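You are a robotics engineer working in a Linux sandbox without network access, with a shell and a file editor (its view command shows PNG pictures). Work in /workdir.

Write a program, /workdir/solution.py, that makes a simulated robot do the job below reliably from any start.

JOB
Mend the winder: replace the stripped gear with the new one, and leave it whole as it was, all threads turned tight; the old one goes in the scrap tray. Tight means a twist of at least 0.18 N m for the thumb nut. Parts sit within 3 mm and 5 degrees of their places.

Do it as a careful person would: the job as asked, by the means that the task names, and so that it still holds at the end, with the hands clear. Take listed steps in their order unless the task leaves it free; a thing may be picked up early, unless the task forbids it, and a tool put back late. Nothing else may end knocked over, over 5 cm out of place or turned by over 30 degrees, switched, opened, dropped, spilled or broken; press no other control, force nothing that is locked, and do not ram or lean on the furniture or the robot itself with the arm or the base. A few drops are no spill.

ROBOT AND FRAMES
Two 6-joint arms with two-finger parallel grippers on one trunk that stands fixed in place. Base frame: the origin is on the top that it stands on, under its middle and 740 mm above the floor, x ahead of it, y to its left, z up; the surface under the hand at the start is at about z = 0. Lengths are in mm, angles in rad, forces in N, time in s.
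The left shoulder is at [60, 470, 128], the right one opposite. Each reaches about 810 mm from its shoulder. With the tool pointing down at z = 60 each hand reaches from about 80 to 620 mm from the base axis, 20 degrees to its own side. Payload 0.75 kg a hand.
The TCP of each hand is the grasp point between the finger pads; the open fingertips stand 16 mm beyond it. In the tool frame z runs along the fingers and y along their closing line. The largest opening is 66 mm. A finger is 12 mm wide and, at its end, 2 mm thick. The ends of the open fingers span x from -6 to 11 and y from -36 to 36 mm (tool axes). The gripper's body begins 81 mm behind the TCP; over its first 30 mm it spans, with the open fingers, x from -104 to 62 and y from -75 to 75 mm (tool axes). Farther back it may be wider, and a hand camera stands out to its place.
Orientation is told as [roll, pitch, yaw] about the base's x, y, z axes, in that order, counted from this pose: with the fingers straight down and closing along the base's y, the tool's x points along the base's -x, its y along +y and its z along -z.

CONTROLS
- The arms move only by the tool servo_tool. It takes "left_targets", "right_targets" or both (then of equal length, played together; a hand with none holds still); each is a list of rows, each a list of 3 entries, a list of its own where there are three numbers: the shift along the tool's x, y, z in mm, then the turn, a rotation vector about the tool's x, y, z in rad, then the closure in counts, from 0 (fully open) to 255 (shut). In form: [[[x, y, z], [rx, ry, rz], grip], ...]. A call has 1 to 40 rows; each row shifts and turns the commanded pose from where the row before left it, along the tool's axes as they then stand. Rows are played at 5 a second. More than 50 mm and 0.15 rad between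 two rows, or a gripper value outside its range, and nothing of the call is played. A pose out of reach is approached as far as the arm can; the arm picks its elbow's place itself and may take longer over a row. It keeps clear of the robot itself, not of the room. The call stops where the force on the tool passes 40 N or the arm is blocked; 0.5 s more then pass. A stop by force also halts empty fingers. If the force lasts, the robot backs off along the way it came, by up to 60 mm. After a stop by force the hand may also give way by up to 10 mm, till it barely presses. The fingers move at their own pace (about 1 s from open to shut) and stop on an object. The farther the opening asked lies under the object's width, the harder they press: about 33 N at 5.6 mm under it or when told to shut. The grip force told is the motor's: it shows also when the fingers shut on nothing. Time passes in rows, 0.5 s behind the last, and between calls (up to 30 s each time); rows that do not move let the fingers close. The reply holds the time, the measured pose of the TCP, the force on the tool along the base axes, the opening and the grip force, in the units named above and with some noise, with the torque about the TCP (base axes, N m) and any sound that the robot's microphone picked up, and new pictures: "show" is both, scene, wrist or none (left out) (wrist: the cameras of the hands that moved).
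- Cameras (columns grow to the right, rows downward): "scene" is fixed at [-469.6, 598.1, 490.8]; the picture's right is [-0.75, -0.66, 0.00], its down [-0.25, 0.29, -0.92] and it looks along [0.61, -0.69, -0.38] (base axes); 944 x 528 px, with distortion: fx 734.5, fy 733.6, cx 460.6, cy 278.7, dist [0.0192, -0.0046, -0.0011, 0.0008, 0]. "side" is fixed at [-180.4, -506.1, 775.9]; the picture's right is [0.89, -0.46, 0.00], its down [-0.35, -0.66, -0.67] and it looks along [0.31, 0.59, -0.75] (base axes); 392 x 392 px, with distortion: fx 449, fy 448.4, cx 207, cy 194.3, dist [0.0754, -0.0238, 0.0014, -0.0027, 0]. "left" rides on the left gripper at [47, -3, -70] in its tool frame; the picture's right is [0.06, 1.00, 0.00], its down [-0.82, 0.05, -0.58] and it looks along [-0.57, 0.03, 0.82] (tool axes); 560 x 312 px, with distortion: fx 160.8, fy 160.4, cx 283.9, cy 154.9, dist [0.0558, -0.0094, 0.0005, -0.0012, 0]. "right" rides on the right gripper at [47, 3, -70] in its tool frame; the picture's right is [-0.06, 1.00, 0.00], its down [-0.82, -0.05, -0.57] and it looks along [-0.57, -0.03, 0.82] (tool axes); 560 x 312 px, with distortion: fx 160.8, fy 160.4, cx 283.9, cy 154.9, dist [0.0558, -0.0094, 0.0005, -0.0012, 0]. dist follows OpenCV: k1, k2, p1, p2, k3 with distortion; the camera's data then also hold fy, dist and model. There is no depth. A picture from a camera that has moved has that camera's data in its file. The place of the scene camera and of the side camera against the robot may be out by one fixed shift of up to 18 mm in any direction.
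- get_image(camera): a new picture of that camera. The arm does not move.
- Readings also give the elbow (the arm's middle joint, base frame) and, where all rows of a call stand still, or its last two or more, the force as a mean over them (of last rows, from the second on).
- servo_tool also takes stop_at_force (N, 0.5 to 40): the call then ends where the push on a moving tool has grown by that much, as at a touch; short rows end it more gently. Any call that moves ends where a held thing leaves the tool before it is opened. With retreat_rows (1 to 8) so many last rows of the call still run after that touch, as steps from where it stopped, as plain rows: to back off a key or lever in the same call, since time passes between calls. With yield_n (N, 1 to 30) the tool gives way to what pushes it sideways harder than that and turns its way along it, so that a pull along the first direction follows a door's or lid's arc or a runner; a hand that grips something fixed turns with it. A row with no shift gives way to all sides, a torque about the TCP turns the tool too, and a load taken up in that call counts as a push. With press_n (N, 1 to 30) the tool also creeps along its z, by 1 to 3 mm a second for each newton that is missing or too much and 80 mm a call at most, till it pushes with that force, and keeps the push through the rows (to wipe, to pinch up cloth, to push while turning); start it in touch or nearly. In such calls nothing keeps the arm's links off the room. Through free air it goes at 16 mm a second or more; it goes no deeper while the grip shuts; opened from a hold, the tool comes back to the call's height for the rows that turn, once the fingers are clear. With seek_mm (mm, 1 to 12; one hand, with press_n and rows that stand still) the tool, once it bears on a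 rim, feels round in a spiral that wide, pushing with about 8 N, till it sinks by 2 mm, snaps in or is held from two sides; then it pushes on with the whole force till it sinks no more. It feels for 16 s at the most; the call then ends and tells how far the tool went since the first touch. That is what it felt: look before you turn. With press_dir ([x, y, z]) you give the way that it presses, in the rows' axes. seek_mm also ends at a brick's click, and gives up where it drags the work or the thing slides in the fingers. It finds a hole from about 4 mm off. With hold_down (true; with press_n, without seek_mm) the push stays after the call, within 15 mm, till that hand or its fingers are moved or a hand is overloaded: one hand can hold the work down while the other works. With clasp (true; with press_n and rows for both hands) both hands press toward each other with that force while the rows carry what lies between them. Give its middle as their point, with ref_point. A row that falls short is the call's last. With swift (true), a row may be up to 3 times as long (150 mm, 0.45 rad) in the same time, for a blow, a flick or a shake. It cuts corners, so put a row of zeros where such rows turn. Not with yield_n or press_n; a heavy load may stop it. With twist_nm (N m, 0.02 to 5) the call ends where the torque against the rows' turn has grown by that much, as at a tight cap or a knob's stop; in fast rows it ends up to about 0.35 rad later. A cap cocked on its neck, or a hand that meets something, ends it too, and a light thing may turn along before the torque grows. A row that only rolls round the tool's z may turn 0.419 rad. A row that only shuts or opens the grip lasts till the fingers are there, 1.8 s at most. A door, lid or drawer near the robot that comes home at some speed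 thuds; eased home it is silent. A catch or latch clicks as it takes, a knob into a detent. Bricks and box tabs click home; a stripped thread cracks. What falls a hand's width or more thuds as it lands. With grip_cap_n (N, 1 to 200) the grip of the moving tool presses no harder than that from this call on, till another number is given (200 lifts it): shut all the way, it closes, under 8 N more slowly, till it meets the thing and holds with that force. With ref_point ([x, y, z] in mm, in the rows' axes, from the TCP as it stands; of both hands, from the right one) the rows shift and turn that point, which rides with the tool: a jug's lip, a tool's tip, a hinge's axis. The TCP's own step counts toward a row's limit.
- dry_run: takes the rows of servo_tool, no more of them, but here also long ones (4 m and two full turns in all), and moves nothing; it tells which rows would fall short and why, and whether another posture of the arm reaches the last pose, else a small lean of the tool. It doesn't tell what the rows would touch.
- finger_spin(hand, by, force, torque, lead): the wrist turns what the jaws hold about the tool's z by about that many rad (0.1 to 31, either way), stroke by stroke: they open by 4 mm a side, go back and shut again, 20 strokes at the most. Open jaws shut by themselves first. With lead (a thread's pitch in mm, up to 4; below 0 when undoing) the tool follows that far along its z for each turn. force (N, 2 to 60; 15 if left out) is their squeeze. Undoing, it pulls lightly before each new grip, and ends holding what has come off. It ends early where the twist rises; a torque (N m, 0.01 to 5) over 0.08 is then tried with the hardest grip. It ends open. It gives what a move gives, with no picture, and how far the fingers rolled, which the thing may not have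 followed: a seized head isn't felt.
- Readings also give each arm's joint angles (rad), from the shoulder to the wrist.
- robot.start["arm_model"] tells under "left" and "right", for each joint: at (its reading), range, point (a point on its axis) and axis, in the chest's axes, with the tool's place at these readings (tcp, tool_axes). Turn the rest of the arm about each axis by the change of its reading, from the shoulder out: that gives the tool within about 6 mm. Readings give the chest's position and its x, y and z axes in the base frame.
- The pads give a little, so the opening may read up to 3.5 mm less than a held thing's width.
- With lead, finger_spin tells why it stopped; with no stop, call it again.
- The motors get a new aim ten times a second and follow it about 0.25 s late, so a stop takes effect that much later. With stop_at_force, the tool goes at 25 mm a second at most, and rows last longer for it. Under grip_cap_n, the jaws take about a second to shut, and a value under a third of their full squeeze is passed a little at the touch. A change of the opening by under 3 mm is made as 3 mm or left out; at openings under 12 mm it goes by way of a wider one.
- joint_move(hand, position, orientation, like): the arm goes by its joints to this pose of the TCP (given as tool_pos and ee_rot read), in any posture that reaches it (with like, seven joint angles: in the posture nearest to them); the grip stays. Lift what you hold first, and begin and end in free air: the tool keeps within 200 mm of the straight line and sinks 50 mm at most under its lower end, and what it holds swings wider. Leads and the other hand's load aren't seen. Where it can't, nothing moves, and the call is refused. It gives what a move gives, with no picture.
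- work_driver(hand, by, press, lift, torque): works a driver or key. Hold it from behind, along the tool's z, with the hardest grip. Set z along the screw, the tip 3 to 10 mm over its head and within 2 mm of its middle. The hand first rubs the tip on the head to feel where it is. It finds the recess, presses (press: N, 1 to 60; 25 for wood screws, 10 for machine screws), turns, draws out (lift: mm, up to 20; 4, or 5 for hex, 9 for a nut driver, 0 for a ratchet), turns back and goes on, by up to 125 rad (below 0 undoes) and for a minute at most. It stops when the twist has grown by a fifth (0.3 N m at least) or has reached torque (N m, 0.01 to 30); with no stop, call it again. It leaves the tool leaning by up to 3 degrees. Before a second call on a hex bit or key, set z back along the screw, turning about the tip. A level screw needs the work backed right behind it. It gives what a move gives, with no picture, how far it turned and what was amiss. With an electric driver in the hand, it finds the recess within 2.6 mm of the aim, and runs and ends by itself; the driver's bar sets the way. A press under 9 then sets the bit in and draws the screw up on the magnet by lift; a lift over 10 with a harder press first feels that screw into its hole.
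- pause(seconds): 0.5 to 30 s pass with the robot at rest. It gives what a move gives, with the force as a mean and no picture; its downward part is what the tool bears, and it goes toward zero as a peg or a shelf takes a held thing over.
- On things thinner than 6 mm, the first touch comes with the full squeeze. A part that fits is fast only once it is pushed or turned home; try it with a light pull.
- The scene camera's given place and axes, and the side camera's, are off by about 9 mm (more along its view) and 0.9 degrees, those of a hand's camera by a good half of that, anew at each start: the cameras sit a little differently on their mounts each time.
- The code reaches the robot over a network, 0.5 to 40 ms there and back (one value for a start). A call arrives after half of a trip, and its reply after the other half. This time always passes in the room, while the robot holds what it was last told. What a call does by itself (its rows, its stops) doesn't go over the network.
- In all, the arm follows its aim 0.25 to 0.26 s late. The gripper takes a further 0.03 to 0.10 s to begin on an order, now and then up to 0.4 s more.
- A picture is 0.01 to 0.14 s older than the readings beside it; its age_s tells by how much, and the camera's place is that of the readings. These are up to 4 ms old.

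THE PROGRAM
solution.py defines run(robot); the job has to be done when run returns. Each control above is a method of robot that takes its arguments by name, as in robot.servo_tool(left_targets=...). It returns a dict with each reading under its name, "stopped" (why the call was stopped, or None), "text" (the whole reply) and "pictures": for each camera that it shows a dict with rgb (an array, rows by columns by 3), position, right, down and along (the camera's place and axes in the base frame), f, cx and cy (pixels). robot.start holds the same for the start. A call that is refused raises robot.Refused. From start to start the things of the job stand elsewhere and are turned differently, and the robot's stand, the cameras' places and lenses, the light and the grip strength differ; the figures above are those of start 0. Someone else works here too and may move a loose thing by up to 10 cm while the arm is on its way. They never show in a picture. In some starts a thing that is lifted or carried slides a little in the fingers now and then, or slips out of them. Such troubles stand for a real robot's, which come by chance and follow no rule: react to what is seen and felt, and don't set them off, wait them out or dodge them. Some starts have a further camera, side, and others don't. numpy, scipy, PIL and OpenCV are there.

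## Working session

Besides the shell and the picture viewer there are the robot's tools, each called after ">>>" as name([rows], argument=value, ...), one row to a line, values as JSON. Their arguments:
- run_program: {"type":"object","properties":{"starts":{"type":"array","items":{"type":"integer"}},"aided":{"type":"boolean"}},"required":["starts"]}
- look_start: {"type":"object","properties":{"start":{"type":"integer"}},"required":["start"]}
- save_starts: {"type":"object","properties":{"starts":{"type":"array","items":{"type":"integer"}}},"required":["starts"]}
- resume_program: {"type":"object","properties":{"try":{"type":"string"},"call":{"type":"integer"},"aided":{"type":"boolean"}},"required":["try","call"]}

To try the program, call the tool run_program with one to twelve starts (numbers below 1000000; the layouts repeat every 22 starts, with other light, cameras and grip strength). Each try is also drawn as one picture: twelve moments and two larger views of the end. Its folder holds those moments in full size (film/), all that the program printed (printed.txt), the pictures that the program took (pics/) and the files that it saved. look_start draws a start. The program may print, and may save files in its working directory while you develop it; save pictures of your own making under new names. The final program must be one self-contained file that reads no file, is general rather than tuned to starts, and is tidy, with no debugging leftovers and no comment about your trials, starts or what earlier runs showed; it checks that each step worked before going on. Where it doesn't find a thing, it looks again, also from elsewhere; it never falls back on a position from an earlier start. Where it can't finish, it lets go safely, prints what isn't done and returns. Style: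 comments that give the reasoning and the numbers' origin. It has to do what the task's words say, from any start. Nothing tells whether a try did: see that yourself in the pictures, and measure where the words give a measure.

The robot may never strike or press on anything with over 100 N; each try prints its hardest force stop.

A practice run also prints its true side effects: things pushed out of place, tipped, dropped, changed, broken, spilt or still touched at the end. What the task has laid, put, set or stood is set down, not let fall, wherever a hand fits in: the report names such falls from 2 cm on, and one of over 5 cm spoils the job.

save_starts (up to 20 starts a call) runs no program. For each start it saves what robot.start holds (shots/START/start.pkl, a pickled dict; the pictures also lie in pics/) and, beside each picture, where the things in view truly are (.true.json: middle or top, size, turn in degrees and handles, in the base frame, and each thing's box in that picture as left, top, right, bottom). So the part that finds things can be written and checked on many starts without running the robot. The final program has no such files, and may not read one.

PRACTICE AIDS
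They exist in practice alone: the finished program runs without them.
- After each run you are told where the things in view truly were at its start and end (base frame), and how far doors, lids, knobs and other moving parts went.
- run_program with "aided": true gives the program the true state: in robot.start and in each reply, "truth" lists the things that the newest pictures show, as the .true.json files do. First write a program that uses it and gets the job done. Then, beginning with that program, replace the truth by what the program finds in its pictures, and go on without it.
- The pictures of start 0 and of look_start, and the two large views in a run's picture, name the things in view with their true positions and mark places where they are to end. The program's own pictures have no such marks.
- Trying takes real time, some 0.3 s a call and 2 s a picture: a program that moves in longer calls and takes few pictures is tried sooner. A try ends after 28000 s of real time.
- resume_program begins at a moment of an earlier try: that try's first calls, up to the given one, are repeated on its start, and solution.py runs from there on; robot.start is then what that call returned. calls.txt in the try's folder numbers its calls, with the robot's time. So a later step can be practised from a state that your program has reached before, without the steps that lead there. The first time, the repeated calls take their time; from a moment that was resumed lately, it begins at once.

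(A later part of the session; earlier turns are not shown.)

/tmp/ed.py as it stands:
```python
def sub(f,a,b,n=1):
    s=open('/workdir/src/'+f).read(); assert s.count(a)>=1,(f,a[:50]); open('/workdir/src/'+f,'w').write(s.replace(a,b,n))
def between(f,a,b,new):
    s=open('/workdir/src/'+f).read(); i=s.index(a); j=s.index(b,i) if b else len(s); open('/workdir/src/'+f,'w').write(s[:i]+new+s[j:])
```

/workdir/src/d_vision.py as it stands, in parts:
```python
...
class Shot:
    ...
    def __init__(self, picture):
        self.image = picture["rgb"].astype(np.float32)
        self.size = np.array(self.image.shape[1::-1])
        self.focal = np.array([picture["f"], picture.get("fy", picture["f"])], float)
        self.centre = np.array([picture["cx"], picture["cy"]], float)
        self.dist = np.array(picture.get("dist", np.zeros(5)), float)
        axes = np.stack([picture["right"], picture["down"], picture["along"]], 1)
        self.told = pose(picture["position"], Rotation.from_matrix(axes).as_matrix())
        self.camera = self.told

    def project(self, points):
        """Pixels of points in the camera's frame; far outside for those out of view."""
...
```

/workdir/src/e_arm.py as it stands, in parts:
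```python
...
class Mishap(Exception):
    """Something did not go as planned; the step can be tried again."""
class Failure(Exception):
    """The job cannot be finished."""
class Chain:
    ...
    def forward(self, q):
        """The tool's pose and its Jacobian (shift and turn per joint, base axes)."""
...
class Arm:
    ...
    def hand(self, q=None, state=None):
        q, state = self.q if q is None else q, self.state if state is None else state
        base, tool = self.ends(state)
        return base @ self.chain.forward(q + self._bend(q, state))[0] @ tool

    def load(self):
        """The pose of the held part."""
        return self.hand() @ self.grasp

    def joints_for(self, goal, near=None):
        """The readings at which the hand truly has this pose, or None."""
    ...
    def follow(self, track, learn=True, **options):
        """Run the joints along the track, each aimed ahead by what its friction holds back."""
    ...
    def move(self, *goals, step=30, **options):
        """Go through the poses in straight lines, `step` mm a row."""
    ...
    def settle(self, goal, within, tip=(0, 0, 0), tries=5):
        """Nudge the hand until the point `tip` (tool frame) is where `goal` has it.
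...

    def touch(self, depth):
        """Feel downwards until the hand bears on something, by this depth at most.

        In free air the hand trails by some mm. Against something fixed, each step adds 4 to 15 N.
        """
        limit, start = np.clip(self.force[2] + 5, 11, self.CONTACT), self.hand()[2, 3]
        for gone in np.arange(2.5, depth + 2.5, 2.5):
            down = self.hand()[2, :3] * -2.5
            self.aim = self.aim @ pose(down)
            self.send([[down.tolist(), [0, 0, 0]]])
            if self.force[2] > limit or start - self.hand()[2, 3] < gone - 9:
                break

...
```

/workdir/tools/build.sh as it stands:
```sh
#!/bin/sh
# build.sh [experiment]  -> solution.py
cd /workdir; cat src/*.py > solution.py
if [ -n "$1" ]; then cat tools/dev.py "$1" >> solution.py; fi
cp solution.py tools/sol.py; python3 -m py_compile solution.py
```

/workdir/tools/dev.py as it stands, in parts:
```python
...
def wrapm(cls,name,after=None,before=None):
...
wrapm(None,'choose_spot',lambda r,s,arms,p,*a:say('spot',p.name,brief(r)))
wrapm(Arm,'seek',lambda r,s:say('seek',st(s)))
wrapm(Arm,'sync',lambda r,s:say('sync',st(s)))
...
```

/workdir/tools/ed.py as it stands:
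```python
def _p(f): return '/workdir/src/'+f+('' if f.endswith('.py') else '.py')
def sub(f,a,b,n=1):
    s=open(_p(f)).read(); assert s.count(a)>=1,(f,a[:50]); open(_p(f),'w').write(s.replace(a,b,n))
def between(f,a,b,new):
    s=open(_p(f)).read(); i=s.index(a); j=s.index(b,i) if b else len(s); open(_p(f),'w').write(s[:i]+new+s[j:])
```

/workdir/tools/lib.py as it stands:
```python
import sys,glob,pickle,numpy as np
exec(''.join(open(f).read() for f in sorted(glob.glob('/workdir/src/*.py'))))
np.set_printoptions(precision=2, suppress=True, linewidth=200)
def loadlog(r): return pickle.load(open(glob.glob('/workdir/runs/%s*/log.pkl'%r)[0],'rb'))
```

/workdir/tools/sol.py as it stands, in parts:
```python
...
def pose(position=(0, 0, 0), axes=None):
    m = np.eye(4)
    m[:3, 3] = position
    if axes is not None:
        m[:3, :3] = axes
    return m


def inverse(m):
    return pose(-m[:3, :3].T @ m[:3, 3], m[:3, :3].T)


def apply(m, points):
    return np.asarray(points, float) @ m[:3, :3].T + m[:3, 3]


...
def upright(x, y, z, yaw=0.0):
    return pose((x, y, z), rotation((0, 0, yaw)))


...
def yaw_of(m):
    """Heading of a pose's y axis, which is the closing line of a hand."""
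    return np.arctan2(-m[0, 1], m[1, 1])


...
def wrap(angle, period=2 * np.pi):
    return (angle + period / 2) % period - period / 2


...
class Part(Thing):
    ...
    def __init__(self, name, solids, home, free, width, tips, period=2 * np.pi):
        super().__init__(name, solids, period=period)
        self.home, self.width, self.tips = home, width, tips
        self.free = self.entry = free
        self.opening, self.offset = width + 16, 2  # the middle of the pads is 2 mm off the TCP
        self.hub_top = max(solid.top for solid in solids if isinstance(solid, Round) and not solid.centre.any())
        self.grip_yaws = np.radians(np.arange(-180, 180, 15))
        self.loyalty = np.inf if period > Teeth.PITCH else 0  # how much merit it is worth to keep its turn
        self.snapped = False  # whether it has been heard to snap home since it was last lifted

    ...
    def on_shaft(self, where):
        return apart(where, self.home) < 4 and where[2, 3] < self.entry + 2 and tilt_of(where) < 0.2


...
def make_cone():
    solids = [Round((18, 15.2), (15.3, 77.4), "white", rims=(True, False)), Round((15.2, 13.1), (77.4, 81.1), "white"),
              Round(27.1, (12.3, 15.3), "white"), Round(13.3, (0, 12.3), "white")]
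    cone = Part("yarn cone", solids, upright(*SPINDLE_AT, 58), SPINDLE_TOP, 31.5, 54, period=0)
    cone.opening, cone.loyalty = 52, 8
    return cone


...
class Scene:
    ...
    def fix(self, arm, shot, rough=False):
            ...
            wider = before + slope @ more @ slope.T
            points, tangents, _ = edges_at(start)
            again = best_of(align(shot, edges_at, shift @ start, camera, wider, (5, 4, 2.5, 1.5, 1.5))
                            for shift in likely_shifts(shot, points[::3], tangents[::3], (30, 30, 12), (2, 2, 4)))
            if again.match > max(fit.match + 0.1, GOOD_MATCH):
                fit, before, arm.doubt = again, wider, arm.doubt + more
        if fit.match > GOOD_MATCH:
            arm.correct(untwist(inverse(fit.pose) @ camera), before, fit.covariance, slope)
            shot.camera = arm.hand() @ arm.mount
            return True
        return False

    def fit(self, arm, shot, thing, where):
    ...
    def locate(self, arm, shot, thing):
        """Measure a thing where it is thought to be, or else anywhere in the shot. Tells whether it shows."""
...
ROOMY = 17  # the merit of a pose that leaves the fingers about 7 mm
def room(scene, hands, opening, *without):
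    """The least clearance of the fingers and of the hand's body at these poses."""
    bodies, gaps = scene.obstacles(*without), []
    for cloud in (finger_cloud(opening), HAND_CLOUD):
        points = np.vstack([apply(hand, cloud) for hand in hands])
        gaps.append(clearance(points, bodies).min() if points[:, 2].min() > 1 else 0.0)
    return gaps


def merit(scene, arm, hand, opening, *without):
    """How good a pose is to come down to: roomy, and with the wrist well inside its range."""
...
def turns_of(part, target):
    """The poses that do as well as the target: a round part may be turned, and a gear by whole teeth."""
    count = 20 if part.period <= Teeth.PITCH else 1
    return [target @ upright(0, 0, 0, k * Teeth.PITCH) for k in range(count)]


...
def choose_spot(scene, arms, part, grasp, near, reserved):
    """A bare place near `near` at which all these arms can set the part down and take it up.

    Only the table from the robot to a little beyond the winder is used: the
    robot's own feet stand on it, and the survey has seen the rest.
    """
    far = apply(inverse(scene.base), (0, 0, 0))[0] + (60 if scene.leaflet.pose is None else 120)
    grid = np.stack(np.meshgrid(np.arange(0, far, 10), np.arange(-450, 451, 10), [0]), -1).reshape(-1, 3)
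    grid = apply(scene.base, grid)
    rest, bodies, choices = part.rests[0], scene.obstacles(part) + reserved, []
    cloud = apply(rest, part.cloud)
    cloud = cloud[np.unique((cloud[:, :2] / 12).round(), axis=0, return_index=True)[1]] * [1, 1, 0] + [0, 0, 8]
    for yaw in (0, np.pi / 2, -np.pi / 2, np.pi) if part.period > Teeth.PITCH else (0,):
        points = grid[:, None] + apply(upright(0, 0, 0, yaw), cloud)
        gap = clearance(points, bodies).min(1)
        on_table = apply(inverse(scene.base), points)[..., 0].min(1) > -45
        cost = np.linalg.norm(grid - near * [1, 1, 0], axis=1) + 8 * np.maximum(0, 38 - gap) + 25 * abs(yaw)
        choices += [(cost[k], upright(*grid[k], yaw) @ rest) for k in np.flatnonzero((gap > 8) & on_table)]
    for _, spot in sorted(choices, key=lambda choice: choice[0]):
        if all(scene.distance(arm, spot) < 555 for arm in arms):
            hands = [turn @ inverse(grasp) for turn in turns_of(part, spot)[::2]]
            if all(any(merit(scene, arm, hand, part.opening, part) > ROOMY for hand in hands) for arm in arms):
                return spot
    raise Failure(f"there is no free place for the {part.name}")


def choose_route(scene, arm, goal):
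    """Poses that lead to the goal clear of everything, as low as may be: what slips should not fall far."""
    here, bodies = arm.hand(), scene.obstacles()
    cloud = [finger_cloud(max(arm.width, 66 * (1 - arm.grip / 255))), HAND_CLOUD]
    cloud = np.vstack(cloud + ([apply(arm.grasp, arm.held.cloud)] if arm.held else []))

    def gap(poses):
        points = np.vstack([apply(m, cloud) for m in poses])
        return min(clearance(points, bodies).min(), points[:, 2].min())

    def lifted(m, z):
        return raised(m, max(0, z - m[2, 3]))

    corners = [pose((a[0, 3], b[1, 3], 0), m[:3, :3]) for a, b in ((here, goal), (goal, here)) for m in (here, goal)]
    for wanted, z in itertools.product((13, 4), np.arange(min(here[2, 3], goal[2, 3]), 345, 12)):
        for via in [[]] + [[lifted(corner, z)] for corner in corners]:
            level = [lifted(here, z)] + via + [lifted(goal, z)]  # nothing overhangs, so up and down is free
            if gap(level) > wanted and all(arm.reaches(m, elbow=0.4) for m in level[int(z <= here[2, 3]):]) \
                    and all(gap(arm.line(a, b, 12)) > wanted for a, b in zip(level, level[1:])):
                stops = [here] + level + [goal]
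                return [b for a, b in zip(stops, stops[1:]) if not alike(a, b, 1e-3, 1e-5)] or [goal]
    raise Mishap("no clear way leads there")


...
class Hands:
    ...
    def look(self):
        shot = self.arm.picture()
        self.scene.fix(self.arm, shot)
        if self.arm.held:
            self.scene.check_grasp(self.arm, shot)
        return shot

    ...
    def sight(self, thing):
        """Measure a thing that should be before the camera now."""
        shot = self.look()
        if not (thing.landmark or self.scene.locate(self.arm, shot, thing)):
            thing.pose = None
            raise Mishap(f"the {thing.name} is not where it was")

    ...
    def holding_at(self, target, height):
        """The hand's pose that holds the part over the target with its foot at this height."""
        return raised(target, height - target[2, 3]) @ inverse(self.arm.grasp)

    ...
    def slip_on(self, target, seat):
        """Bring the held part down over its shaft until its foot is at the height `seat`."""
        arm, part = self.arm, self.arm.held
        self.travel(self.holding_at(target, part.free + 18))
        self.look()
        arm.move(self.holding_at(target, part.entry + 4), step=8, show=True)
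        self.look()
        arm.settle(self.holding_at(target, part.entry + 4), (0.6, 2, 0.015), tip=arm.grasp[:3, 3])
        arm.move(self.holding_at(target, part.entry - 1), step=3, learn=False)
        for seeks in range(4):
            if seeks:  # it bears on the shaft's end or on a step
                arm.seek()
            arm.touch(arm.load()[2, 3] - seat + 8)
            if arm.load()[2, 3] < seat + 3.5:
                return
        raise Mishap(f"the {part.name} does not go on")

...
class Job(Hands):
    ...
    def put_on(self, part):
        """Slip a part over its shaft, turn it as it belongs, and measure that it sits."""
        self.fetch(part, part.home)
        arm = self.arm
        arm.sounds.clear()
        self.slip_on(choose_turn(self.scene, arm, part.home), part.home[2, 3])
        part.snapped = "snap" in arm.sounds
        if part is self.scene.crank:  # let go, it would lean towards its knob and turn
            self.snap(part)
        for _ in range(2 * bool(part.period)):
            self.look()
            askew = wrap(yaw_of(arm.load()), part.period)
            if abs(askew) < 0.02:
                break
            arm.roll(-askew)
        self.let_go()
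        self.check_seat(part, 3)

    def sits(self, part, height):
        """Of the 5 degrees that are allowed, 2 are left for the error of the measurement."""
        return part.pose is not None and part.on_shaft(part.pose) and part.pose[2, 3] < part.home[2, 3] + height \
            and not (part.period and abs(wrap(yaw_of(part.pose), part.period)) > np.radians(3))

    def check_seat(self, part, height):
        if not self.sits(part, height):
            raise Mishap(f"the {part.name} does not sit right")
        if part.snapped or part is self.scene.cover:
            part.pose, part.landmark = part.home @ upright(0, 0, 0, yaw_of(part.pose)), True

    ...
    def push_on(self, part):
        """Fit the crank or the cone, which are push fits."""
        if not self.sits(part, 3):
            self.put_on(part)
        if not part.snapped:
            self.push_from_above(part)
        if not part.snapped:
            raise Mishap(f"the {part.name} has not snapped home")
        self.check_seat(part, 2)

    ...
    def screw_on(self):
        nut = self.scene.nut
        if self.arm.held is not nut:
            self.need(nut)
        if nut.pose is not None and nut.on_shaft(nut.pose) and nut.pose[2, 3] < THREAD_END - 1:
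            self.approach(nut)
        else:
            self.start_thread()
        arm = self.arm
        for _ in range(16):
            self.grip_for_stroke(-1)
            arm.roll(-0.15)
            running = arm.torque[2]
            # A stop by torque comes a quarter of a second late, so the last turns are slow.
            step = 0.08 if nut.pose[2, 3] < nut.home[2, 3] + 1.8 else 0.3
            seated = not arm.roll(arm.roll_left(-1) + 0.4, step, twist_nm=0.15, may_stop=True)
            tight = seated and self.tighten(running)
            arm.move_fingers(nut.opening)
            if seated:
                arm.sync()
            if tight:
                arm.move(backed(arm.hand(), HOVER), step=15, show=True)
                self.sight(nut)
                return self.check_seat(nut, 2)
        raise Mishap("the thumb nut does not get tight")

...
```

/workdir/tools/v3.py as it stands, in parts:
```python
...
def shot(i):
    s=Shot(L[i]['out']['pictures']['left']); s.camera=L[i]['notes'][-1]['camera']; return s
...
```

```bash
cd /workdir; sed -i "s#glob.glob('/workdir/runs/%s\*/log.pkl'%r)\[0\]#(glob.glob('/workdir/runs/%s/log.pkl'%r) or glob.glob('/workdir/runs/%s*/log.pkl'%r))[0]#" tools/lib.py; cat tools/tr.sh; grep -E "PRINT|screwing|fitting the crank" runs/021_start9/trace.txt | cut -c1-100; a=$(grep "===== screwing" runs/021_start9/trace.txt | sed 's/\[\([0-9]*\)\].*/\1/'); W=215 tools/tr.sh 021_start9 $a $((a+85))
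```

```text
#!/bin/sh
# tr.sh RUN from to [grep]
awk -v a=$2 -v b=$3 '{n=substr($1,2,length($1)-2)+0; if($1!~/^\[[0-9]+\]$/) n=last; last=n; if(n>=a&&n<=b) print}' /workdir/runs/$1/trace.txt | grep -E "${4:-.}" | sed 's/  */ /g; s/\[ /[/g; s/ \]/]/g' | cut -c1-${W:-200}
[204] ===== screwing the thumb nut tight t=386
[222] PRINT While screwing the thumb nut tight: the thumb nut has not caught the thread.
[235] PRINT While screwing the thumb nut tight: the thumb nut has not caught the thread.
[303] ===== fitting the crank t=561
[374] PRINT The winder is mended.
[204] move 1 miss [-0.1 -0.4 -0.3] hand [0.1 4.2 117.] yaw 0.79 w 42.4 F [1. -0.8 -8.4] Tz -0.02
[204] fix l True 0.83/100 hand [0.7 4.2 116.9] yaw 0.79 moved [0.5 0. -0.1] 0.0deg
[204] track cover True 0.84/151 [0.8 0.5 16.7] yaw 0.8 tilt 0.4 | TRUE [0. 15. 37.] yaw 1 tilt 0 z [16.0, 59.0]
[204] ===== screwing the thumb nut tight t=386
[205] move 1 miss [1. 1.4 -0.1] hand [100.4 -13.7 73.2] yaw 1.42 w 39.4 F [-12.8 18.1 -3.] Tz -0.07
[205] fix l True 0.73/194 hand [99.8 -13.9 73.4] yaw 1.42 moved [-0.6 -0.2 0.2] 0.1deg
[205] track thumb nut True 0.87/75 [98.9 -14.1 -1.1] yaw -144.1 tilt 0.4 | TRUE [99. -15. 6.] yaw -65 tilt 0 z [0.0, 12.0]
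[206] move 1 miss [-0.7 1. -1.] hand [98.4 -13. 35.4] yaw 1.41 w 39.4 F [3.1 -1.8 4.3] Tz -0.03
[206] fix l True 0.72/65 hand [98.8 -13.5 35.7] yaw 1.41 moved [0.3 -0.5 0.3] 0.1deg
[206] track thumb nut True 0.91/75 [99.1 -15.1 -0.7] yaw -144.1 tilt 0.9 | TRUE [99. -15. 6.] yaw -65 tilt 0 z [0.0, 12.0]
[207] settle 0.9 hand [100.4 -15.7 38.5] yaw 1.41 w 39.4 F [-5.6 6.1 -0.9] Tz 0.02
[208] move 1 miss [0.2 0.5 -0.1] hand [99.5 -14.5 18.7] yaw 1.41 w 39.4 F [1.3 -2.2 5.1] Tz -0.01
[208] fix l True 0.61/39 hand [99.7 -14.4 18.6] yaw 1.41 moved [0.2 0.1 -0.] 0.0deg
[208] track thumb nut True 0.86/76 [99.4 -14.9 -0.5] yaw -144.1 tilt 1.0 | TRUE [99. -15. 6.] yaw -65 tilt 0 z [0.0, 12.0]
[208] settle 0.4 hand [99.7 -14.4 18.6] yaw 1.41 w 39.4 F [1.3 -2.2 5.1] Tz -0.01
[209] fingers 0 gf 32.2 hand [99.3 -13.8 18.] yaw 1.41 w 25.9 F [-1.3 0.8 5.8] Tz 0.03
[210] move 1 miss [-0.3 0.8 -4.1] hand [99.1 -13. 29.8] yaw 1.41 w 25.9 F [0.1 0.5 -8.2] Tz -0.01 load [98.5 -13.8 11.3]
[210] fix l True 0.68/57 hand [99.1 -13.4 29.9] yaw 1.41 moved [0. -0.3 0.] 0.0deg
[210] grasp thumb nut 0.98 in hand [1. -0.1 18.1] lean [-0.8 0.3] w 25.9 load [98.6 -14.3 11.8] yaw -144.2 tilt 1.4 | TRUE [98. -14. 18.] yaw -65 tilt 1 z [11.0, 24.0]
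[211] move 2 miss [0.6 1.6 -0.9] hand [0.6 2.3 103.2] yaw 1.62 w 25.9 F [8.6 -16.6 0.2] Tz 0.02 load [0.5 1.6 85.1]
[211] fix l True 0.80/239 hand [-0.2 2.9 102.5] yaw 1.62 moved [-0.7 0.6 -0.7] 0.1deg
[211] grasp thumb nut 0.91 in hand [0.9 -0.1 18.] lean [0.3 0.3] w 25.9 load [-0.3 2.3 84.5] yaw -132.3 tilt 1.2 | TRUE [0. 2. 91.] yaw -53 tilt 2 z [85.0, 98.0]
[212] move 1 miss [0.8 -0.4 -0.3] hand [0.7 0.6 89.8] yaw 1.63 w 25.9 F [1.2 -1.2 4.6] Tz 0.02 load [0.8 -0.3 71.7]
[212] fix l True 0.87/233 hand [0.6 0.8 90.] yaw 1.63 moved [-0.1 0.2 0.2] 0.1deg
[212] grasp thumb nut 0.89 in hand [0.8 -0.1 18.3] lean [-0.1 0.3] w 25.9 load [0.7 -0.1 71.7] yaw -131.6 tilt 0.2 | TRUE [1. -1. 79.] yaw -52 tilt 1 z [72.0, 85.0]
[217] settle 1.4 hand [0.3 0.1 90.] yaw 1.62 w 25.9 F [-2.3 5.7 -3.7] Tz -0.01 load [0.2 -0.8 71.8]
[218] move 1 miss [0.8 -1.8 1.3] hand [0.8 -1. 86.6] yaw 1.62 w 25.9 F [1. -2.2 5.] Tz 0.03 load [0.9 -1.9 68.3]
[220] touch 10.3 hand [0.5 -0.9 84.4] yaw 1.63 w 25.9 F [4.5 -7.8 15.4] Tz 0.05 load [0.6 -1.8 66.1]
[221] roll -5.50 True hand [-3.1 -3.9 84.2] yaw 2.42 w 25.9 F [-0.7 -4.5 8.7] Tz 0.04 load [-2.5 -4.7 65.9]
[222] move 1 miss [0.6 -1.7 1.1] hand [-2.4 -5.6 93.3] yaw 2.41 w 25.9 F [-1.3 2.3 -7.2] Tz -0.04 load [-1.9 -6.3 75.1]
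[222] PRINT While screwing the thumb nut tight: the thumb nut has not caught the thread.
[223] sync hand [-2.3 -4.9 90.4] yaw 2.41 w 25.9 F [-0.7 1.8 2.6] Tz 0.01 load [-1.8 -5.5 72.1]
[224] move 1 miss [0.3 -1.1 1.9] hand [-2. -6.1 104.2] yaw 2.41 w 25.9 F [-0.1 -0.8 -9.] Tz 0.00 load [-1.5 -6.6 85.9]
[224] fix l True 0.88/206 hand [-2.3 -5.9 104.3] yaw 2.41 moved [-0.2 0.1 0.1] 0.2deg
[224] grasp thumb nut 0.97 in hand [1.1 -0.1 17.4] lean [-2.8 0.3] w 25.9 load [-1.5 -6.7 86.9] yaw -86.6 tilt 2.8 | TRUE [-1. -7. 93.] yaw -7 tilt 1 z [87.0, 100.0]
[226] move 1 miss [-0.2 -1.2 4.9] hand [-0.1 -0.9 108.3] yaw 1.62 w 25.9 F [-6.8 11.9 -1.5] Tz -0.03 load [-0.2 -1.3 90.9]
[226] fix l True 0.86/252 hand [-0.1 -0.9 108.1] yaw 1.62 moved [0. 0.1 -0.2] 0.1deg
[226] grasp thumb nut 0.94 in hand [1.2 -0.1 17.2] lean [-2.9 0.4] w 25.9 load [-0.2 -1.3 90.9] yaw -132.0 tilt 0.6 | TRUE [0. -2. 98.] yaw -52 tilt 2 z [91.0, 104.0]
[227] move 1 miss [0.7 -1.4 2.5] hand [0.7 -1.1 91.7] yaw 1.62 w 25.9 F [1.3 -2. 4.8] Tz -0.01 load [0.8 -1.6 74.5]
[227] fix l True 0.88/253 hand [0.8 -1.2 91.8] yaw 1.62 moved [0. -0.1 0.1] 0.1deg
[227] grasp thumb nut 0.96 in hand [1.1 -0. 17.2] lean [-2.6 0.3] w 25.9 load [0.7 -1.6 74.5] yaw -131.9 tilt 0.4 | TRUE [1. -2. 81.] yaw -52 tilt 2 z [75.0, 88.0]
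[228] settle 0.7 hand [-0.2 0.5 89.1] yaw 1.63 w 25.9 F [-5.3 12.7 -1.6] Tz -0.05 load [-0.3 0.2 71.8]
[229] move 1 miss [0.6 -1.2 2.8] hand [0.7 -0.9 87.1] yaw 1.62 w 25.9 F [2.3 -5.1 2.5] Tz 0.07 load [0.6 -1.3 69.8]
[233] touch 11.8 hand [1.1 -1.5 84.2] yaw 1.62 w 25.9 F [5. -10.1 12.9] Tz 0.04 load [1.1 -2. 66.9]
[234] roll -5.51 True hand [-0.8 -3.7 84.] yaw 2.40 w 25.9 F [-3. 5. 3.3] Tz 0.04 load [0.1 -4.1 66.8]
[235] move 1 miss [0.1 -0.7 -0.1] hand [-0.6 -4.4 91.9] yaw 2.40 w 25.9 F [0.6 0. -9.4] Tz 0.01 load [0.3 -4.8 74.7]
[235] PRINT While screwing the thumb nut tight: the thumb nut has not caught the thread.
[236] sync hand [-0.5 -4.2 89.7] yaw 2.40 w 25.9 F [1. -0.2 3.1] Tz 0.00 load [0.3 -4.5 72.4]
[237] move 1 miss [0.3 -0.9 0.3] hand [-0.2 -5.1 101.6] yaw 2.40 w 25.9 F [1.3 -0.4 -7.3] Tz -0.06 load [0.7 -5.4 84.3]
[237] fix l True 0.87/207 hand [-0.5 -5.2 101.7] yaw 2.40 moved [-0.3 -0.2 0.1] 0.1deg
[237] grasp thumb nut 0.97 in hand [1.1 -0.1 17.4] lean [-2.7 0.3] w 25.9 load [0.4 -5.5 84.3] yaw -87.2 tilt 2.4 | TRUE [1. -6. 91.] yaw -7 tilt 1 z [84.0, 97.0]
[239] move 1 miss [-0.8 -0.4 -0.7] hand [-0.7 -0.1 102.8] yaw 1.62 w 25.9 F [-7.7 15.8 -3.4] Tz -0.05 load [-0.7 -0.4 85.3]
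[239] fix l True 0.85/233 hand [-0.4 -0.1 102.6] yaw 1.62 moved [0.4 0. -0.2] 0.1deg
[239] grasp thumb nut 0.94 in hand [1.2 -0.1 17.1] lean [-3.2 0.4] w 25.9 load [-0.4 -0.6 85.5] yaw -132.1 tilt 0.5 | TRUE [0. -1. 92.] yaw -52 tilt 2 z [85.0, 99.0]
[240] move 1 miss [0.3 0.1 -0.4] hand [0.3 0.4 88.7] yaw 1.62 w 25.9 F [1. -2.1 5.9] Tz 0.10 load [0.3 -0. 71.6]
[240] fix l True 0.83/233 hand [0.3 0.2 88.9] yaw 1.62 moved [-0.1 -0.1 0.2] 0.1deg
[240] grasp thumb nut 0.95 in hand [1.2 -0. 17.1] lean [-2.7 0.3] w 25.9 load [0.2 -0.2 71.7] yaw -132.3 tilt 0.1 | TRUE [1. -1. 78.] yaw -52 tilt 2 z [72.0, 85.0]
[240] settle 0.5 hand [0.3 0.2 88.9] yaw 1.62 w 25.9 F [1. -2.1 5.9] Tz 0.10 load [0.2 -0.2 71.7]
[241] move 1 miss [0.1 -0.2 1.] hand [0.2 0.2 85.1] yaw 1.62 w 25.9 F [2. -2.3 5.4] Tz 0.03 load [0.1 -0.2 68.]
[243] touch 10.0 hand [-0.4 0.8 82.9] yaw 1.62 w 25.9 F [3.8 -9.1 14.] Tz 0.07 load [-0.5 0.4 65.8]
[244] roll -5.51 True hand [-1. 0.2 80.] yaw 2.41 w 25.9 F [-3.5 7.2 4.1] Tz 0.08 load [-0.2 0.3 62.8]
[245] move 1 miss [-0.2 -0.1 -7.5] hand [-1.2 0.1 80.5] yaw 2.40 w 25.9 F [-1.9 5.4 -23.1] Tz -0.11 load [-0.4 0.2 63.3]
[246] relax hand [-1.1 0.2 80.4] yaw 2.40 w 25.9 F [5.4 -8. 0.9] Tz -0.01 load [-0.3 0.3 63.3]
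[247] fingers 40 gf 0.0 hand [-0.9 0.2 80.4] yaw 2.40 w 40.0 F [4.2 -8.4 0.7] Tz 0.04
[248] roll 5.49 True hand [-0.1 0.8 80.9] yaw 1.59 w 40.0 F [-3. 8.1 -3.3] Tz -0.03
[248] fix l True 0.82/230 hand [-0.1 0.4 81.] yaw 1.59 moved [0. -0.3 0.1] 0.1deg
[248] track thumb nut True 0.86/75 [-0.3 -0.1 64.6] yaw 0.0 tilt 2.3 | TRUE [0. 0. 71.] yaw -8 tilt 0 z [65.0, 77.0]
[250] settle 0.8 hand [0.5 0.4 84.3] yaw 1.59 w 40.0 F [-2.2 4.7 2.] Tz -0.04
[251] fingers 0 gf 31.7 hand [-0.4 0. 82.8] yaw 1.59 w 25.3 F [-5.3 14. 0.3] Tz -0.02
[252] roll -0.15 True hand [-0.5 0.1 82.8] yaw 1.45 w 25.3 F [-5.9 10.8 -0.8] Tz 0.01
[253] roll -4.93 True hand [0.4 -0.4 81.7] yaw 2.81 w 24.9 F [-1.4 3.7 -0.7] Tz 0.01
[254] fingers 40 gf 0.1 hand [0.3 -0.5 81.7] yaw 2.80 w 39.9 F [0.1 -1.1 2.7] Tz 0.00
[255] roll 5.10 True hand [-0.4 -0.3 82.2] yaw 1.61 w 39.9 F [-4.7 9.5 -0.7] Tz -0.02
[255] fix l True 0.86/230 hand [-0.3 -0.4 82.1] yaw 1.61 moved [0.1 -0.1 -0.2] 0.0deg
[255] track thumb nut True 0.89/76 [-0.1 -0.1 64.2] yaw 0.0 tilt 2.0 | TRUE [0. 0. 70.] yaw 67 tilt 0 z [64.0, 76.0]
[257] settle 1.0 hand [0.5 -0.6 83.7] yaw 1.61 w 39.9 F [2. -4.8 1.3] Tz -0.02
[258] fingers 0 gf 32.3 hand [-0.5 -0.8 83.6] yaw 1.61 w 25.1 F [-2.6 5.1 0.4] Tz 0.01
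[259] roll -0.15 True hand [-0.6 -0.8 83.6] yaw 1.47 w 25.1 F [-2.6 5. -0.2] Tz 0.06
[260] roll -4.96 True hand [0.8 -0.9 83.] yaw 2.80 w 24.9 F [1.7 -2.4 0.9] Tz 0.03
[261] fingers 40 gf 0.1 hand [0.5 -0.5 83.1] yaw 2.79 w 39.8 F [-1.8 4.5 -3.4] Tz 0.01
[262] roll 5.11 True hand [0.7 -0.1 83.5] yaw 1.60 w 39.8 F [-1.4 3.2 -3.4] Tz -0.05
[262] fix l True 0.83/235 hand [0.6 0.2 83.6] yaw 1.60 moved [-0.1 0.3 0.1] 0.1deg
[262] track thumb nut True 0.79/76 [-0. -0. 62.5] yaw 0.0 tilt 1.7 | TRUE [0. 0. 69.] yaw 139 tilt 0 z [63.0, 75.0]
[266] settle 0.8 hand [-0.6 -0.3 81.6] yaw 1.60 w 39.8 F [3.4 -9.4 1.9] Tz 0.06
[267] fingers 0 gf 31.9 hand [-0.6 0.1 81.2] yaw 1.60 w 25.1 F [2.6 -8. 2.6] Tz 0.02
[268] roll -0.15 True hand [-0.6 0.1 81.2] yaw 1.46 w 25.1 F [-0.4 -2.5 -1.2] Tz -0.02
[269] roll -4.94 True hand [-0.2 -0.1 80.3] yaw 2.81 w 24.9 F [0.5 1. -0.8] Tz 0.06
[270] fingers 40 gf 0.0 hand [-0.6 0.2 80.4] yaw 2.79 w 39.9 F [-2.2 3.9 -2.] Tz -0.03
[271] roll 5.11 True hand [-0.2 1.1 81.3] yaw 1.60 w 39.9 F [1.7 -3.3 0.2] Tz 0.00
[271] fix l True 0.85/220 hand [-0.2 1.1 81.3] yaw 1.60 moved [0. 0. -0.] 0.1deg
[271] track thumb nut True 0.89/75 [-0.3 0.1 61.6] yaw 0.0 tilt 1.2 | TRUE [0. 0. 68.] yaw -149 tilt 0 z [62.0, 74.0]
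[272] settle 0.2 hand [-0. -0.1 81.3] yaw 1.60 w 39.9 F [0.8 -1.4 0.4] Tz -0.01
[273] fingers 0 gf 31.9 hand [-0.4 -0.8 81.1] yaw 1.60 w 24.9 F [2.2 -4.3 0.1] Tz 0.03
[274] roll -0.15 True hand [-0.5 -0.7 81.1] yaw 1.46 w 24.9 F [-3. 3.7 -0.2] Tz 0.03
[275] roll -4.94 True hand [0.6 -0.6 80.5] yaw 2.81 w 24.8 F [-1.7 3.6 0.8] Tz 0.09
[276] fingers 40 gf 0.1 hand [0.6 -0.6 80.7] yaw 2.80 w 39.8 F [-3.2 6.1 -4.] Tz 0.01
[277] roll 5.10 True hand [-0.2 -1. 81.7] yaw 1.59 w 39.8 F [-0.5 0.9 -1.1] Tz -0.03
[277] fix l True 0.87/222 hand [-0.1 -1. 81.6] yaw 1.59 moved [0.1 -0. -0.1] 0.0deg
[277] track thumb nut True 0.84/75 [-0.2 -0.3 61.2] yaw 0.0 tilt 1.4 | TRUE [0. 0. 67.] yaw -76 tilt 0 z [61.0, 73.0]
[281] settle 0.9 hand [0.7 0.1 81.5] yaw 1.59 w 39.8 F [0.3 -1.6 -1.3] Tz -0.07
[282] fingers 0 gf 32.0 hand [-0.3 -0.4 81.3] yaw 1.60 w 24.9 F [3.2 -8.1 -0.4] Tz 0.00
[283] roll -0.15 True hand [-0.3 -0.3 81.3] yaw 1.46 w 24.9 F [-1.9 4.9 -3.] Tz 0.04
[284] roll -4.94 True hand [0.3 -0.3 80.7] yaw 2.80 w 24.8 F [1.2 -1.3 -0.9] Tz 0.06
[285] fingers 40 gf 0.0 hand [0.2 -0.1 80.8] yaw 2.79 w 39.8 F [2. -3.6 -1.] Tz -0.02
[286] roll 5.11 True hand [0.3 1.1 80.8] yaw 1.60 w 39.8 F [1.7 -1.7 0.3] Tz -0.01
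[286] fix l True 0.87/218 hand [0.5 1. 80.8] yaw 1.60 moved [0.2 -0. 0.] 0.0deg
[286] track thumb nut True 0.93/75 [-0. -0.4 60.2] yaw 0.0 tilt 1.3 | TRUE [0. 0. 66.] yaw -4 tilt 0 z [60.0, 72.0]
[288] settle 0.4 hand [0.3 0.1 79.8] yaw 1.59 w 39.8 F [3.4 -7.6 -6.] Tz -0.03
[289] fingers 0 gf 32.1 hand [-0.2 0. 80.7] yaw 1.59 w 25.1 F [4.9 -11.3 -1.7] Tz 0.01
```

```bash
cd /workdir; a=$(grep "===== fitting the yarn" runs/021_start6/trace.txt | sed 's/\[\([0-9]*\)\].*/\1/'); W=200 tools/tr.sh 021_start6 $((a+6)) $((a+45)) | head -42; echo; grep -c "\] seek" runs/021_*/trace.txt | tr '\n' ' '; echo; grep -h "track yarn cone" runs/021_*/trace.txt | grep "TRUE \[0. -45" | awk '{$1=$1};1' | cut -c1-150 | head -0; grep -h "track yarn cone" runs/021_*/trace.txt | sed 's/  */ /g; s/\[ /[/g' | grep -E "TRUE \[-?[01]. -4[456]" | cut -c1-140
```

```text
[324] settle 0.9 hand [114.3 -44.9 69.3] yaw -0.00 w 51.7 F [-4.5 4.7 -3.3] Tz -0.10
[325] fingers 0 gf 30.8 hand [114.9 -44.8 69.7] yaw 0.01 w 30.9 F [-3.1 2.9 -0.8] Tz -0.07
[326] move 1 miss [-0.9 1.3 -6.7] hand [113.9 -43.6 78.9] yaw 0.01 w 30.9 F [-0.1 0. -8.4] Tz -0.01 load [111.4 -43.2 9.5]
[326] fix l True 0.92/158 hand [113.9 -43.6 78.8] yaw 0.01 moved [-0.1 -0. -0.1] 0.0deg
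[326] grasp yarn cone 0.71 in hand [2.2 0. 69.5] lean [0.1 0.] w 30.9 load [111.1 -43.2 9.4] yaw 0.2 tilt 0.4 | TRUE [112. -43. 50.] yaw 0 tilt 1 z [9.0, 91.0]
[327] move 2 miss [1.7 0.4 -1.5] hand [4.2 -44.6 155.9] yaw 0.01 w 30.9 F [7.4 -14.7 3.2] Tz 0.00 load [1.6 -44.3 86.5]
[327] fix l True 0.72/421 hand [5. -45.1 156.] yaw 0.01 moved [0.9 -0.4 0.1] 0.2deg
[327] grasp yarn cone 0.73 in hand [2.4 0.1 69.5] lean [-0. -0.] w 30.9 load [2.2 -44.5 86.5] yaw 0.2 tilt 0.6 | TRUE [3. -44. 127.] yaw 0 tilt 1 z [86.0, 168.0]
[328] move 1 miss [-0.4 0.5 -1.3] hand [1.9 -44.5 142.2] yaw 0.01 w 30.9 F [8.1 -13.4 2.6] Tz -0.01 load [-0.7 -44.4 72.7]
[328] fix l True 0.66/404 hand [2.1 -44.4 142.2] yaw 0.01 moved [0.2 0.1 -0.] 0.1deg
[328] grasp yarn cone 0.72 in hand [2.4 0.1 69.6] lean [-0.2 -0.] w 30.9 load [-0.5 -44.3 72.6] yaw 0.4 tilt 0.4 | TRUE [0. -44. 113.] yaw 0 tilt 0 z [73.0, 154.0]
[332] settle 0.4 hand [2.5 -44.9 143.8] yaw 0.00 w 30.9 F [1.6 -4.2 -0.1] Tz -0.02 load [0.3 -45.1 74.2]
[333] move 1 miss [-0.2 0. 0.6] hand [2. -45. 139.2] yaw 0.00 w 30.9 F [2.2 -3.3 5.4] Tz 0.00 load [0.2 -45.4 69.6]
[339] touch 19.6 hand [2.5 -45.5 128.5] yaw 0.00 w 30.9 F [1.8 -5. 14.8] Tz 0.02 load [0.8 -46.1 58.9]
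[340] relax hand [2.6 -45.4 128.7] yaw 0.00 w 30.9 F [0.3 -0.2 0.8] Tz -0.03 load [0.9 -46. 59.1]
[341] fingers 52 gf 0.0 hand [2.8 -45.4 128.8] yaw 0.00 w 51.7 F [0.7 -1.9 -1.3] Tz -0.01
[342] move 1 miss [0.3 0.9 0.7] hand [2.3 -44. 184.5] yaw 0.00 w 51.7 F [-0.3 0.3 -7.5] Tz 0.02
[342] fix l True 0.76/456 hand [2.2 -43.9 184.8] yaw 0.00 moved [-0.1 0.2 0.3] 0.0deg
[342] find yarn cone [('0.95', [0.0, -45.0, 62.0], 0), ('0.92', [1.0, -46.0, 58.0], 0), ('0.92', [-2.0, -45.0, 66.0], 0), ('0.88', [-4.0, -45.0, 70.0], 0)]
[342] track yarn cone True 0.70/185 0.70/185 0.70/185 0.71/185 0.70/184 0.40/199 [-0.2 -45. 60.7] yaw -0.0 tilt 0.3 | TRUE [0. -45. 100.] yaw 0 tilt 0 z [59.0, 140.0]
[343] move 1 miss [0.1 -0.4 1.9] hand [4.1 -45.4 184.8] yaw -0.00 w 0.0 F [-6.9 12.2 -6.7] Tz -0.01
[344] move 1 miss [0.6 -0.8 1.8] hand [4.6 -45.8 169.7] yaw 0.00 w 0.0 F [0.6 -2.4 5.3] Tz -0.02
[344] fix l True 0.74/435 hand [4.6 -45.7 169.4] yaw 0.00 moved [0. 0. -0.3] 0.0deg
[345] move 1 miss [0.2 0.9 -0.2] hand [4.2 -44.1 160.6] yaw 0.00 w 0.0 F [2. -2.5 5.8] Tz 0.10
[347] touch 12.0 hand [4.6 -44.5 156.9] yaw -0.00 w 0.0 F [3.5 -6.8 12.1] Tz 0.05
[348] bear 8.0 hand [4.3 -44.7 157.] yaw -0.00 w 0.0 F [-0.1 -0.8 13.6] Tz 0.05
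[349] bear 10.5 hand [4.3 -44.7 156.9] yaw -0.00 w 0.0 F [-0.5 0.9 14.9] Tz 0.02
[350] bear 13.0 hand [4.3 -44.8 156.9] yaw -0.00 w 0.0 F [-2.9 6.9 13.1] Tz -0.01
[351] > heard: snap
[351] bear 15.5 hand [4.5 -44.8 156.2] yaw 0.00 w 0.0 F [-2.8 5.4 16.5] Tz 0.01
[352] relax hand [4.7 -44.7 156.] yaw 0.00 w 0.0 F [-0.3 0. 0.9] Tz 0.05
[353] move 1 miss [0.2 0.1 0.3] hand [4.2 -44.9 173.1] yaw -0.00 w 0.0 F [-0.4 -0.3 -7.3] Tz -0.02
[354] move 1 miss [-0.4 -0.6 -0.7] hand [3.6 -45.6 197.1] yaw 0.00 w 52.0 F [-0.2 -0.2 -7.5] Tz -0.04
[354] fix l True 0.70/456 hand [3.8 -45.7 197.4] yaw 0.00 moved [0.1 -0.1 0.3] 0.1deg
[354] find yarn cone [('0.94', [0.0, -45.0, 62.0], 0), ('0.93', [1.0, -46.0, 58.0], 0), ('0.91', [-1.0, -45.0, 66.0], 0), ('0.88', [-1.0, -45.0, 70.0], 0)]
[354] track yarn cone True 0.67/184 0.67/184 0.67/184 0.67/184 0.61/186 0.40/199 [-0.1 -45.2 60.3] yaw -0.0 tilt 0.3 | TRUE [0. -45. 99.] yaw 0 tilt 0 z [58.0, 139.0]
[354] PRINT While fitting the yarn cone: the yarn cone does not sit right.
[355] sync hand [3.8 -45.5 196.9] yaw 0.00 w 52.0 F [1.2 -1.6 5.9] Tz 0.02
[356] move 1 miss [0.6 -0.5 0.2] hand [4.4 -46. 198.1] yaw 0.00 w 52.0 F [-3.5 9.4 -6.5] Tz -0.01
[356] fix l True 0.71/458 hand [4.4 -46.2 198.1] yaw 0.00 moved [-0. -0.3 -0.] 0.0deg
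[356] PRINT While fitting the yarn cone: the yarn cone does not sit right.
[357] sync hand [4.4 -46.3 196.5] yaw 0.00 w 52.0 F [0.7 -0.8 3.9] Tz 0.04

runs/021_start1/trace.txt:0 runs/021_start11/trace.txt:0 runs/021_start12/trace.txt:0 runs/021_start14/trace.txt:1 runs/021_start16/trace.txt:1 runs/021_start2/trace.txt:2 runs/021_start3/trace.txt:0 runs/021_start4/trace.txt:0 runs/021_start6/trace.txt:0 runs/021_start7/trace.txt:0 runs/021_start8/trace.txt:1 runs/021_start9/trace.txt:2 
[314] track yarn cone True 0.83/186 [-0.1 -45.1 59.4] yaw -0.1 tilt 0.1 | TRUE [0. -45. 100.] yaw 0 tilt 0 z [59.0, 140.0]
[329] track yarn cone True 0.76/185 [0.2 -45.2 58.3] yaw -0.1 tilt 0.2 | TRUE [0. -45. 99.] yaw 0 tilt 0 z [58.0, 139.0]
[317] track yarn cone True 0.77/185 [-0.1 -44.7 59.8] yaw -0.2 tilt 0.1 | TRUE [0. -45. 100.] yaw 0 tilt 0 z [59.0, 140.0]
[330] track yarn cone True 0.71/184 0.72/184 0.72/184 0.72/184 0.66/187 [0.1 -44.7 59. ] yaw -0.2 tilt 0.3 | TRUE [0. -45. 99.] yaw 0 tilt 0
[338] track yarn cone True 0.79/183 [-0.3 -44.6 59.7] yaw -0.1 tilt 0.3 | TRUE [0. -45. 100.] yaw 0 tilt 0 z [59.0, 140.0]
[353] track yarn cone True 0.79/183 [0.1 -44.7 58.2] yaw -0.1 tilt 0.2 | TRUE [0. -45. 99.] yaw 0 tilt 0 z [58.0, 139.0]
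[314] track yarn cone True 0.84/182 [0.1 -45.1 59.2] yaw 0.0 tilt 0.1 | TRUE [0. -45. 100.] yaw 0 tilt 0 z [59.0, 140.0]
[328] track yarn cone True 0.83/180 [0.1 -44.8 58.3] yaw 0.0 tilt 0.2 | TRUE [0. -45. 99.] yaw 0 tilt 0 z [58.0, 139.0]
[326] track yarn cone True 0.68/182 0.68/182 0.67/182 0.68/180 0.62/182 [-0.3 -44.6 59.6] yaw 0.0 tilt 0.1 | TRUE [0. -44. 100.] yaw 0 tilt 
[344] track yarn cone True 0.70/181 0.68/181 0.70/181 0.68/184 0.71/181 [-0. -45. 59.5] yaw 0.0 tilt 0.4 | TRUE [0. -45. 99.] yaw 0 tilt 0 z
[342] track yarn cone True 0.70/185 0.70/185 0.70/185 0.71/185 0.70/184 0.40/199 [-0.2 -45. 60.7] yaw -0.0 tilt 0.3 | TRUE [0. -45. 100.] ya
[354] track yarn cone True 0.67/184 0.67/184 0.67/184 0.67/184 0.61/186 0.40/199 [-0.1 -45.2 60.3] yaw -0.0 tilt 0.3 | TRUE [0. -45. 99.] ya
[327] track yarn cone True 0.75/183 [0.3 -45.5 59.8] yaw -0.1 tilt 0.1 | TRUE [0. -46. 100.] yaw 0 tilt 0 z [59.0, 140.0]
[347] track yarn cone True 0.84/183 [0.3 -44.5 58.8] yaw -0.1 tilt 0.2 | TRUE [0. -45. 99.] yaw 1 tilt 0 z [58.0, 139.0]
[357] track yarn cone True 0.84/182 [-0. -45.2 59.2] yaw 0.2 tilt 0.0 | TRUE [0. -45. 100.] yaw 0 tilt 0 z [59.0, 140.0]
[373] track yarn cone True 0.84/183 [0.2 -45.3 58.2] yaw 0.2 tilt 0.1 | TRUE [0. -45. 99.] yaw 0 tilt 0 z [58.0, 139.0]
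```

```bash
cd /workdir/tools; python3 - <<'E'
from ed import *
# fix result kept with the shot
sub('d_vision','''        self.camera = self.told
''','''        self.camera = self.told
        self.fixed = False  # whether the winder's outline has confirmed the camera's pose
''')
sub('g_scene','''            shot.camera = arm.hand() @ arm.mount
            return True
        return False
''','''            shot.camera, shot.fixed = arm.hand() @ arm.mount, True
        return shot.fixed
''')
sub('i_job','''        shot = self.look()
        if not (thing.landmark or self.scene.locate(self.arm, shot, thing)):''','''        shot = self.look()
        thing.landmark &= shot.fixed
        if not (thing.landmark or self.scene.locate(self.arm, shot, thing)):''')
# floor check and spots
sub('h_plan','if points[:, 2].min() > 1 else 0.0)','if points[:, 2].min() > -1.5 else 0.0)')
between('h_plan','''        cost = np.linalg.norm(grid - near''','def choose_route','''        cost = np.linalg.norm(grid - near * [1, 1, 0], axis=1) + 8 * np.maximum(0, 38 - gap) + 25 * abs(yaw)
        cost += 0.5 * np.maximum(0, stretch - 420)  # a stretched arm is less exact
        choices += [(cost[k], upright(*grid[k], yaw) @ rest)
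                    for k in np.flatnonzero((gap > 8) & on_table & (stretch < 555))]
    choices.sort(key=lambda choice: choice[0])
    for wanted in (ROOMY, -np.inf):
        for _, spot in choices:
            hands = [turn @ inverse(grasp) for turn in turns_of(part, spot)[::2]]
            if all(any(merit(scene, arm, hand, part.opening, part) > wanted for hand in hands) for arm in arms):
                return spot
    raise Failure(f"there is no free place for the {part.name}")


''')
sub('h_plan','''    rest, bodies, choices = part.rests[0]''','''    stretch = np.max([np.linalg.norm(grid - apply(scene.base, arm.chain.shoulder * [1, 1, 0]), axis=1) for arm in arms], 0)
    rest, bodies, choices = part.rests[0]''')
# dip
sub('e_arm','''    def touch(self, depth):''','''    def swung(self, q, height):
        """The joint angles at which the shoulder alone has raised the hand by this height."""
        return q + np.eye(6)[1] * height / self.chain.forward(q)[1][2, 1]

    def dip(self, depth):
        """Lower the hand by the shoulder alone. The other joints stay put, so it keeps its aim."""
        self.follow(np.linspace(self.q, self.swung(self.q, -depth), 4), learn=False)

    def touch(self, depth):''')
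sub('i_job','''        arm.settle(self.holding_at(target, part.entry + 4), (0.6, 2, 0.015), tip=arm.grasp[:3, 3])
        arm.move(self.holding_at(target, part.entry - 1), step=3, learn=False)
''','''        entered = arm.joints_for(self.holding_at(target, part.entry - 1), arm.q)
        arm.settle(arm.hand(arm.swung(entered, 5)), (0.6, 2, 0.015), tip=arm.grasp[:3, 3])
        arm.dip(arm.load()[2, 3] - part.entry + 3)
''')
between('j_steps','    def sits(','        if part.snapped or part is self.scene.cover','''    def sits(self, part):
        """Of the 5 degrees that are allowed, 2 are left for the error of the measurement."""
        return part.pose is not None and part.on_shaft(part.pose) \\
            and (part.snapped or part.pose[2, 3] < part.home[2, 3] + part.proud) \\
            and not (part.period and abs(wrap(yaw_of(part.pose), part.period)) > np.radians(3))

    def check_seat(self, part):
        if not self.sits(part):
            raise Mishap(f"the {part.name} does not sit right")
''')
sub('j_steps','self.check_seat(part, 3)','self.check_seat(part)')
sub('j_steps','self.check_seat(part, 2)','self.check_seat(part)')
sub('j_steps','self.check_seat(nut, 2)','self.check_seat(nut)')
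sub('j_steps','self.sits(part, 3)','self.sits(part)')
sub('c_parts','''        self.snapped = False''','''        self.proud = 3  # how far above its place it may be seen when it has been put on
        self.snapped = False''')
sub('c_parts','cone.opening, cone.loyalty = 52, 8','cone.opening, cone.loyalty, cone.proud = 52, 8, 5  # white on white, its height is seen least well')
sub('../tools/dev',"wrapm(Arm,'seek'","wrapm(Arm,'dip',lambda r,s,a:say('dip %.1f'%a,st(s)))\nwrapm(Arm,'seek'")
E
cd /workdir; grep -h -B4 -A2 "\] seek" runs/021_start{14,16,2,8,9}/trace.txt | sed 's/  */ /g; s/\[ /[/g' | grep -E "touch|seek|settle" | cut -c1-150
```

```text
[186] touch 55.6 hand [0.3 0.9 70.3] yaw 1.25 w 20.8 F [0. -0.5 4.1] Tz -0.01 load [0.1 -0. 41.2]
[187] > the right tool went since the first touch: [0.2, 0.7, -0.6]
[188] seek hand [0.9 2.1 46. ] yaw 1.25 w 20.8 F [-0.8 -2.5 7.2] Tz -0.02 load [0.7 1.2 16.9]
[190] touch 6.9 hand [0.8 2.1 46. ] yaw 1.25 w 20.8 F [5.1 15.8 16.5] Tz -0.02 load [0.6 1.3 16.9]
[183] touch 43.8 hand [1.8 -1.4 87. ] yaw -0.78 w 27.2 F [1.5 -8.2 5. ] Tz 0.02 load [0.8 -1.1 41.2]
[184] > the left tool went since the first touch: [-0.8, 1.4, -1.3]
[185] seek hand [0.5 0.1 60.8] yaw -0.76 w 27.4 F [-0.3 1.8 8.4] Tz 0.03 load [0.9 -1.4 15.1]
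[187] touch 6.8 hand [0.5 0.1 60.8] yaw -0.76 w 27.4 F [0.6 -4.5 17.6] Tz 0.08 load [0.9 -1.4 15.1]
[158] touch 57.4 hand [0.3 1.3 87. ] yaw 1.31 w 19.2 F [1.5 -3.4 15.2] Tz -0.04 load [-0. -0.6 58.6]
[159] > the left tool went since the first touch: [-0.3, 0.0, -40.4]
[160] seek hand [0.2 1.3 46.7] yaw 1.32 w 19.2 F [-1.9 1.3 7.7] Tz 0.00 load [-0.3 -0.3 18.3]
[161] touch 8.3 hand [0.2 1.2 46.6] yaw 1.32 w 19.2 F [0.4 -0.2 12.8] Tz -0.03 load [-0.3 -0.4 18.2]
[192] touch 43.2 hand [0.6 -0.2 77. ] yaw 0.80 w 27.2 F [3. -5.4 19.9] Tz -0.02 load [0.1 -0.7 30.6]
[193] > the left tool went since the first touch: [-0.1, 0.0, -14.4]
[194] seek hand [0.6 -0.1 62.5] yaw 0.80 w 27.2 F [-1.2 0.3 6.8] Tz 0.07 load [0.1 -0.6 16.1]
[195] touch 7.8 hand [0.6 -0.1 62.5] yaw 0.80 w 27.2 F [0.9 -2.7 13.1] Tz -0.02 load [0.1 -0.6 16.1]
[170] touch 55.4 hand [0.5 1.9 88.3] yaw 1.25 w 20.8 F [2.1 -0.2 6.9] Tz -0.01 load [0.3 -0.2 59.7]
[171] > the left tool went since the first touch: [-0.2, -0.3, -39.6]
[172] seek hand [0.8 1.7 46.2] yaw 1.25 w 20.9 F [0.2 0.4 7.6] Tz -0.02 load [0.7 -0.4 17.6]
[173] touch 7.6 hand [0.8 1.7 46.2] yaw 1.25 w 20.9 F [0.6 -0.7 14. ] Tz -0.06 load [0.7 -0.4 17.6]
[167] touch 56.4 hand [-0.2 1.2 70.6] yaw 1.26 w 20.6 F [9.2 17.9 4.1] Tz -0.02 load [-0.4 0.3 43.2]
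[168] > the right tool went since the first touch: [0.2, 0.5, -0.4]
[169] seek hand [0.2 2.1 44.3] yaw 1.26 w 20.4 F [-1.5 -3.1 9.4] Tz 0.02 load [0.3 1.7 16.9]
[171] touch 6.9 hand [0.2 2.1 44.3] yaw 1.26 w 20.4 F [5.4 13.1 17.6] Tz 0.05 load [0.3 1.7 16.9]
[196] touch 41.7 hand [2.1 -0.2 91.1] yaw 0.79 w 27.1 F [3.9 -7.7 1.8] Tz 0.01 load [1.5 -2.1 45.2]
[197] > the left tool went since the first touch: [-1.1, 2.5, -26.1]
[198] seek hand [1.4 2.1 62.4] yaw 0.79 w 27.3 F [-0.4 2.4 7.4] Tz -0.06 load [1.3 -0.9 16.6]
[200] touch 8.3 hand [1.8 2.1 61.9] yaw 0.79 w 27.4 F [2.5 -3.5 12.8] Tz 0.05 load [1.8 -1. 16.1]
```

```bash
cd /workdir; tools/build.sh /tmp/e0.py
```

```text
(no output)
```

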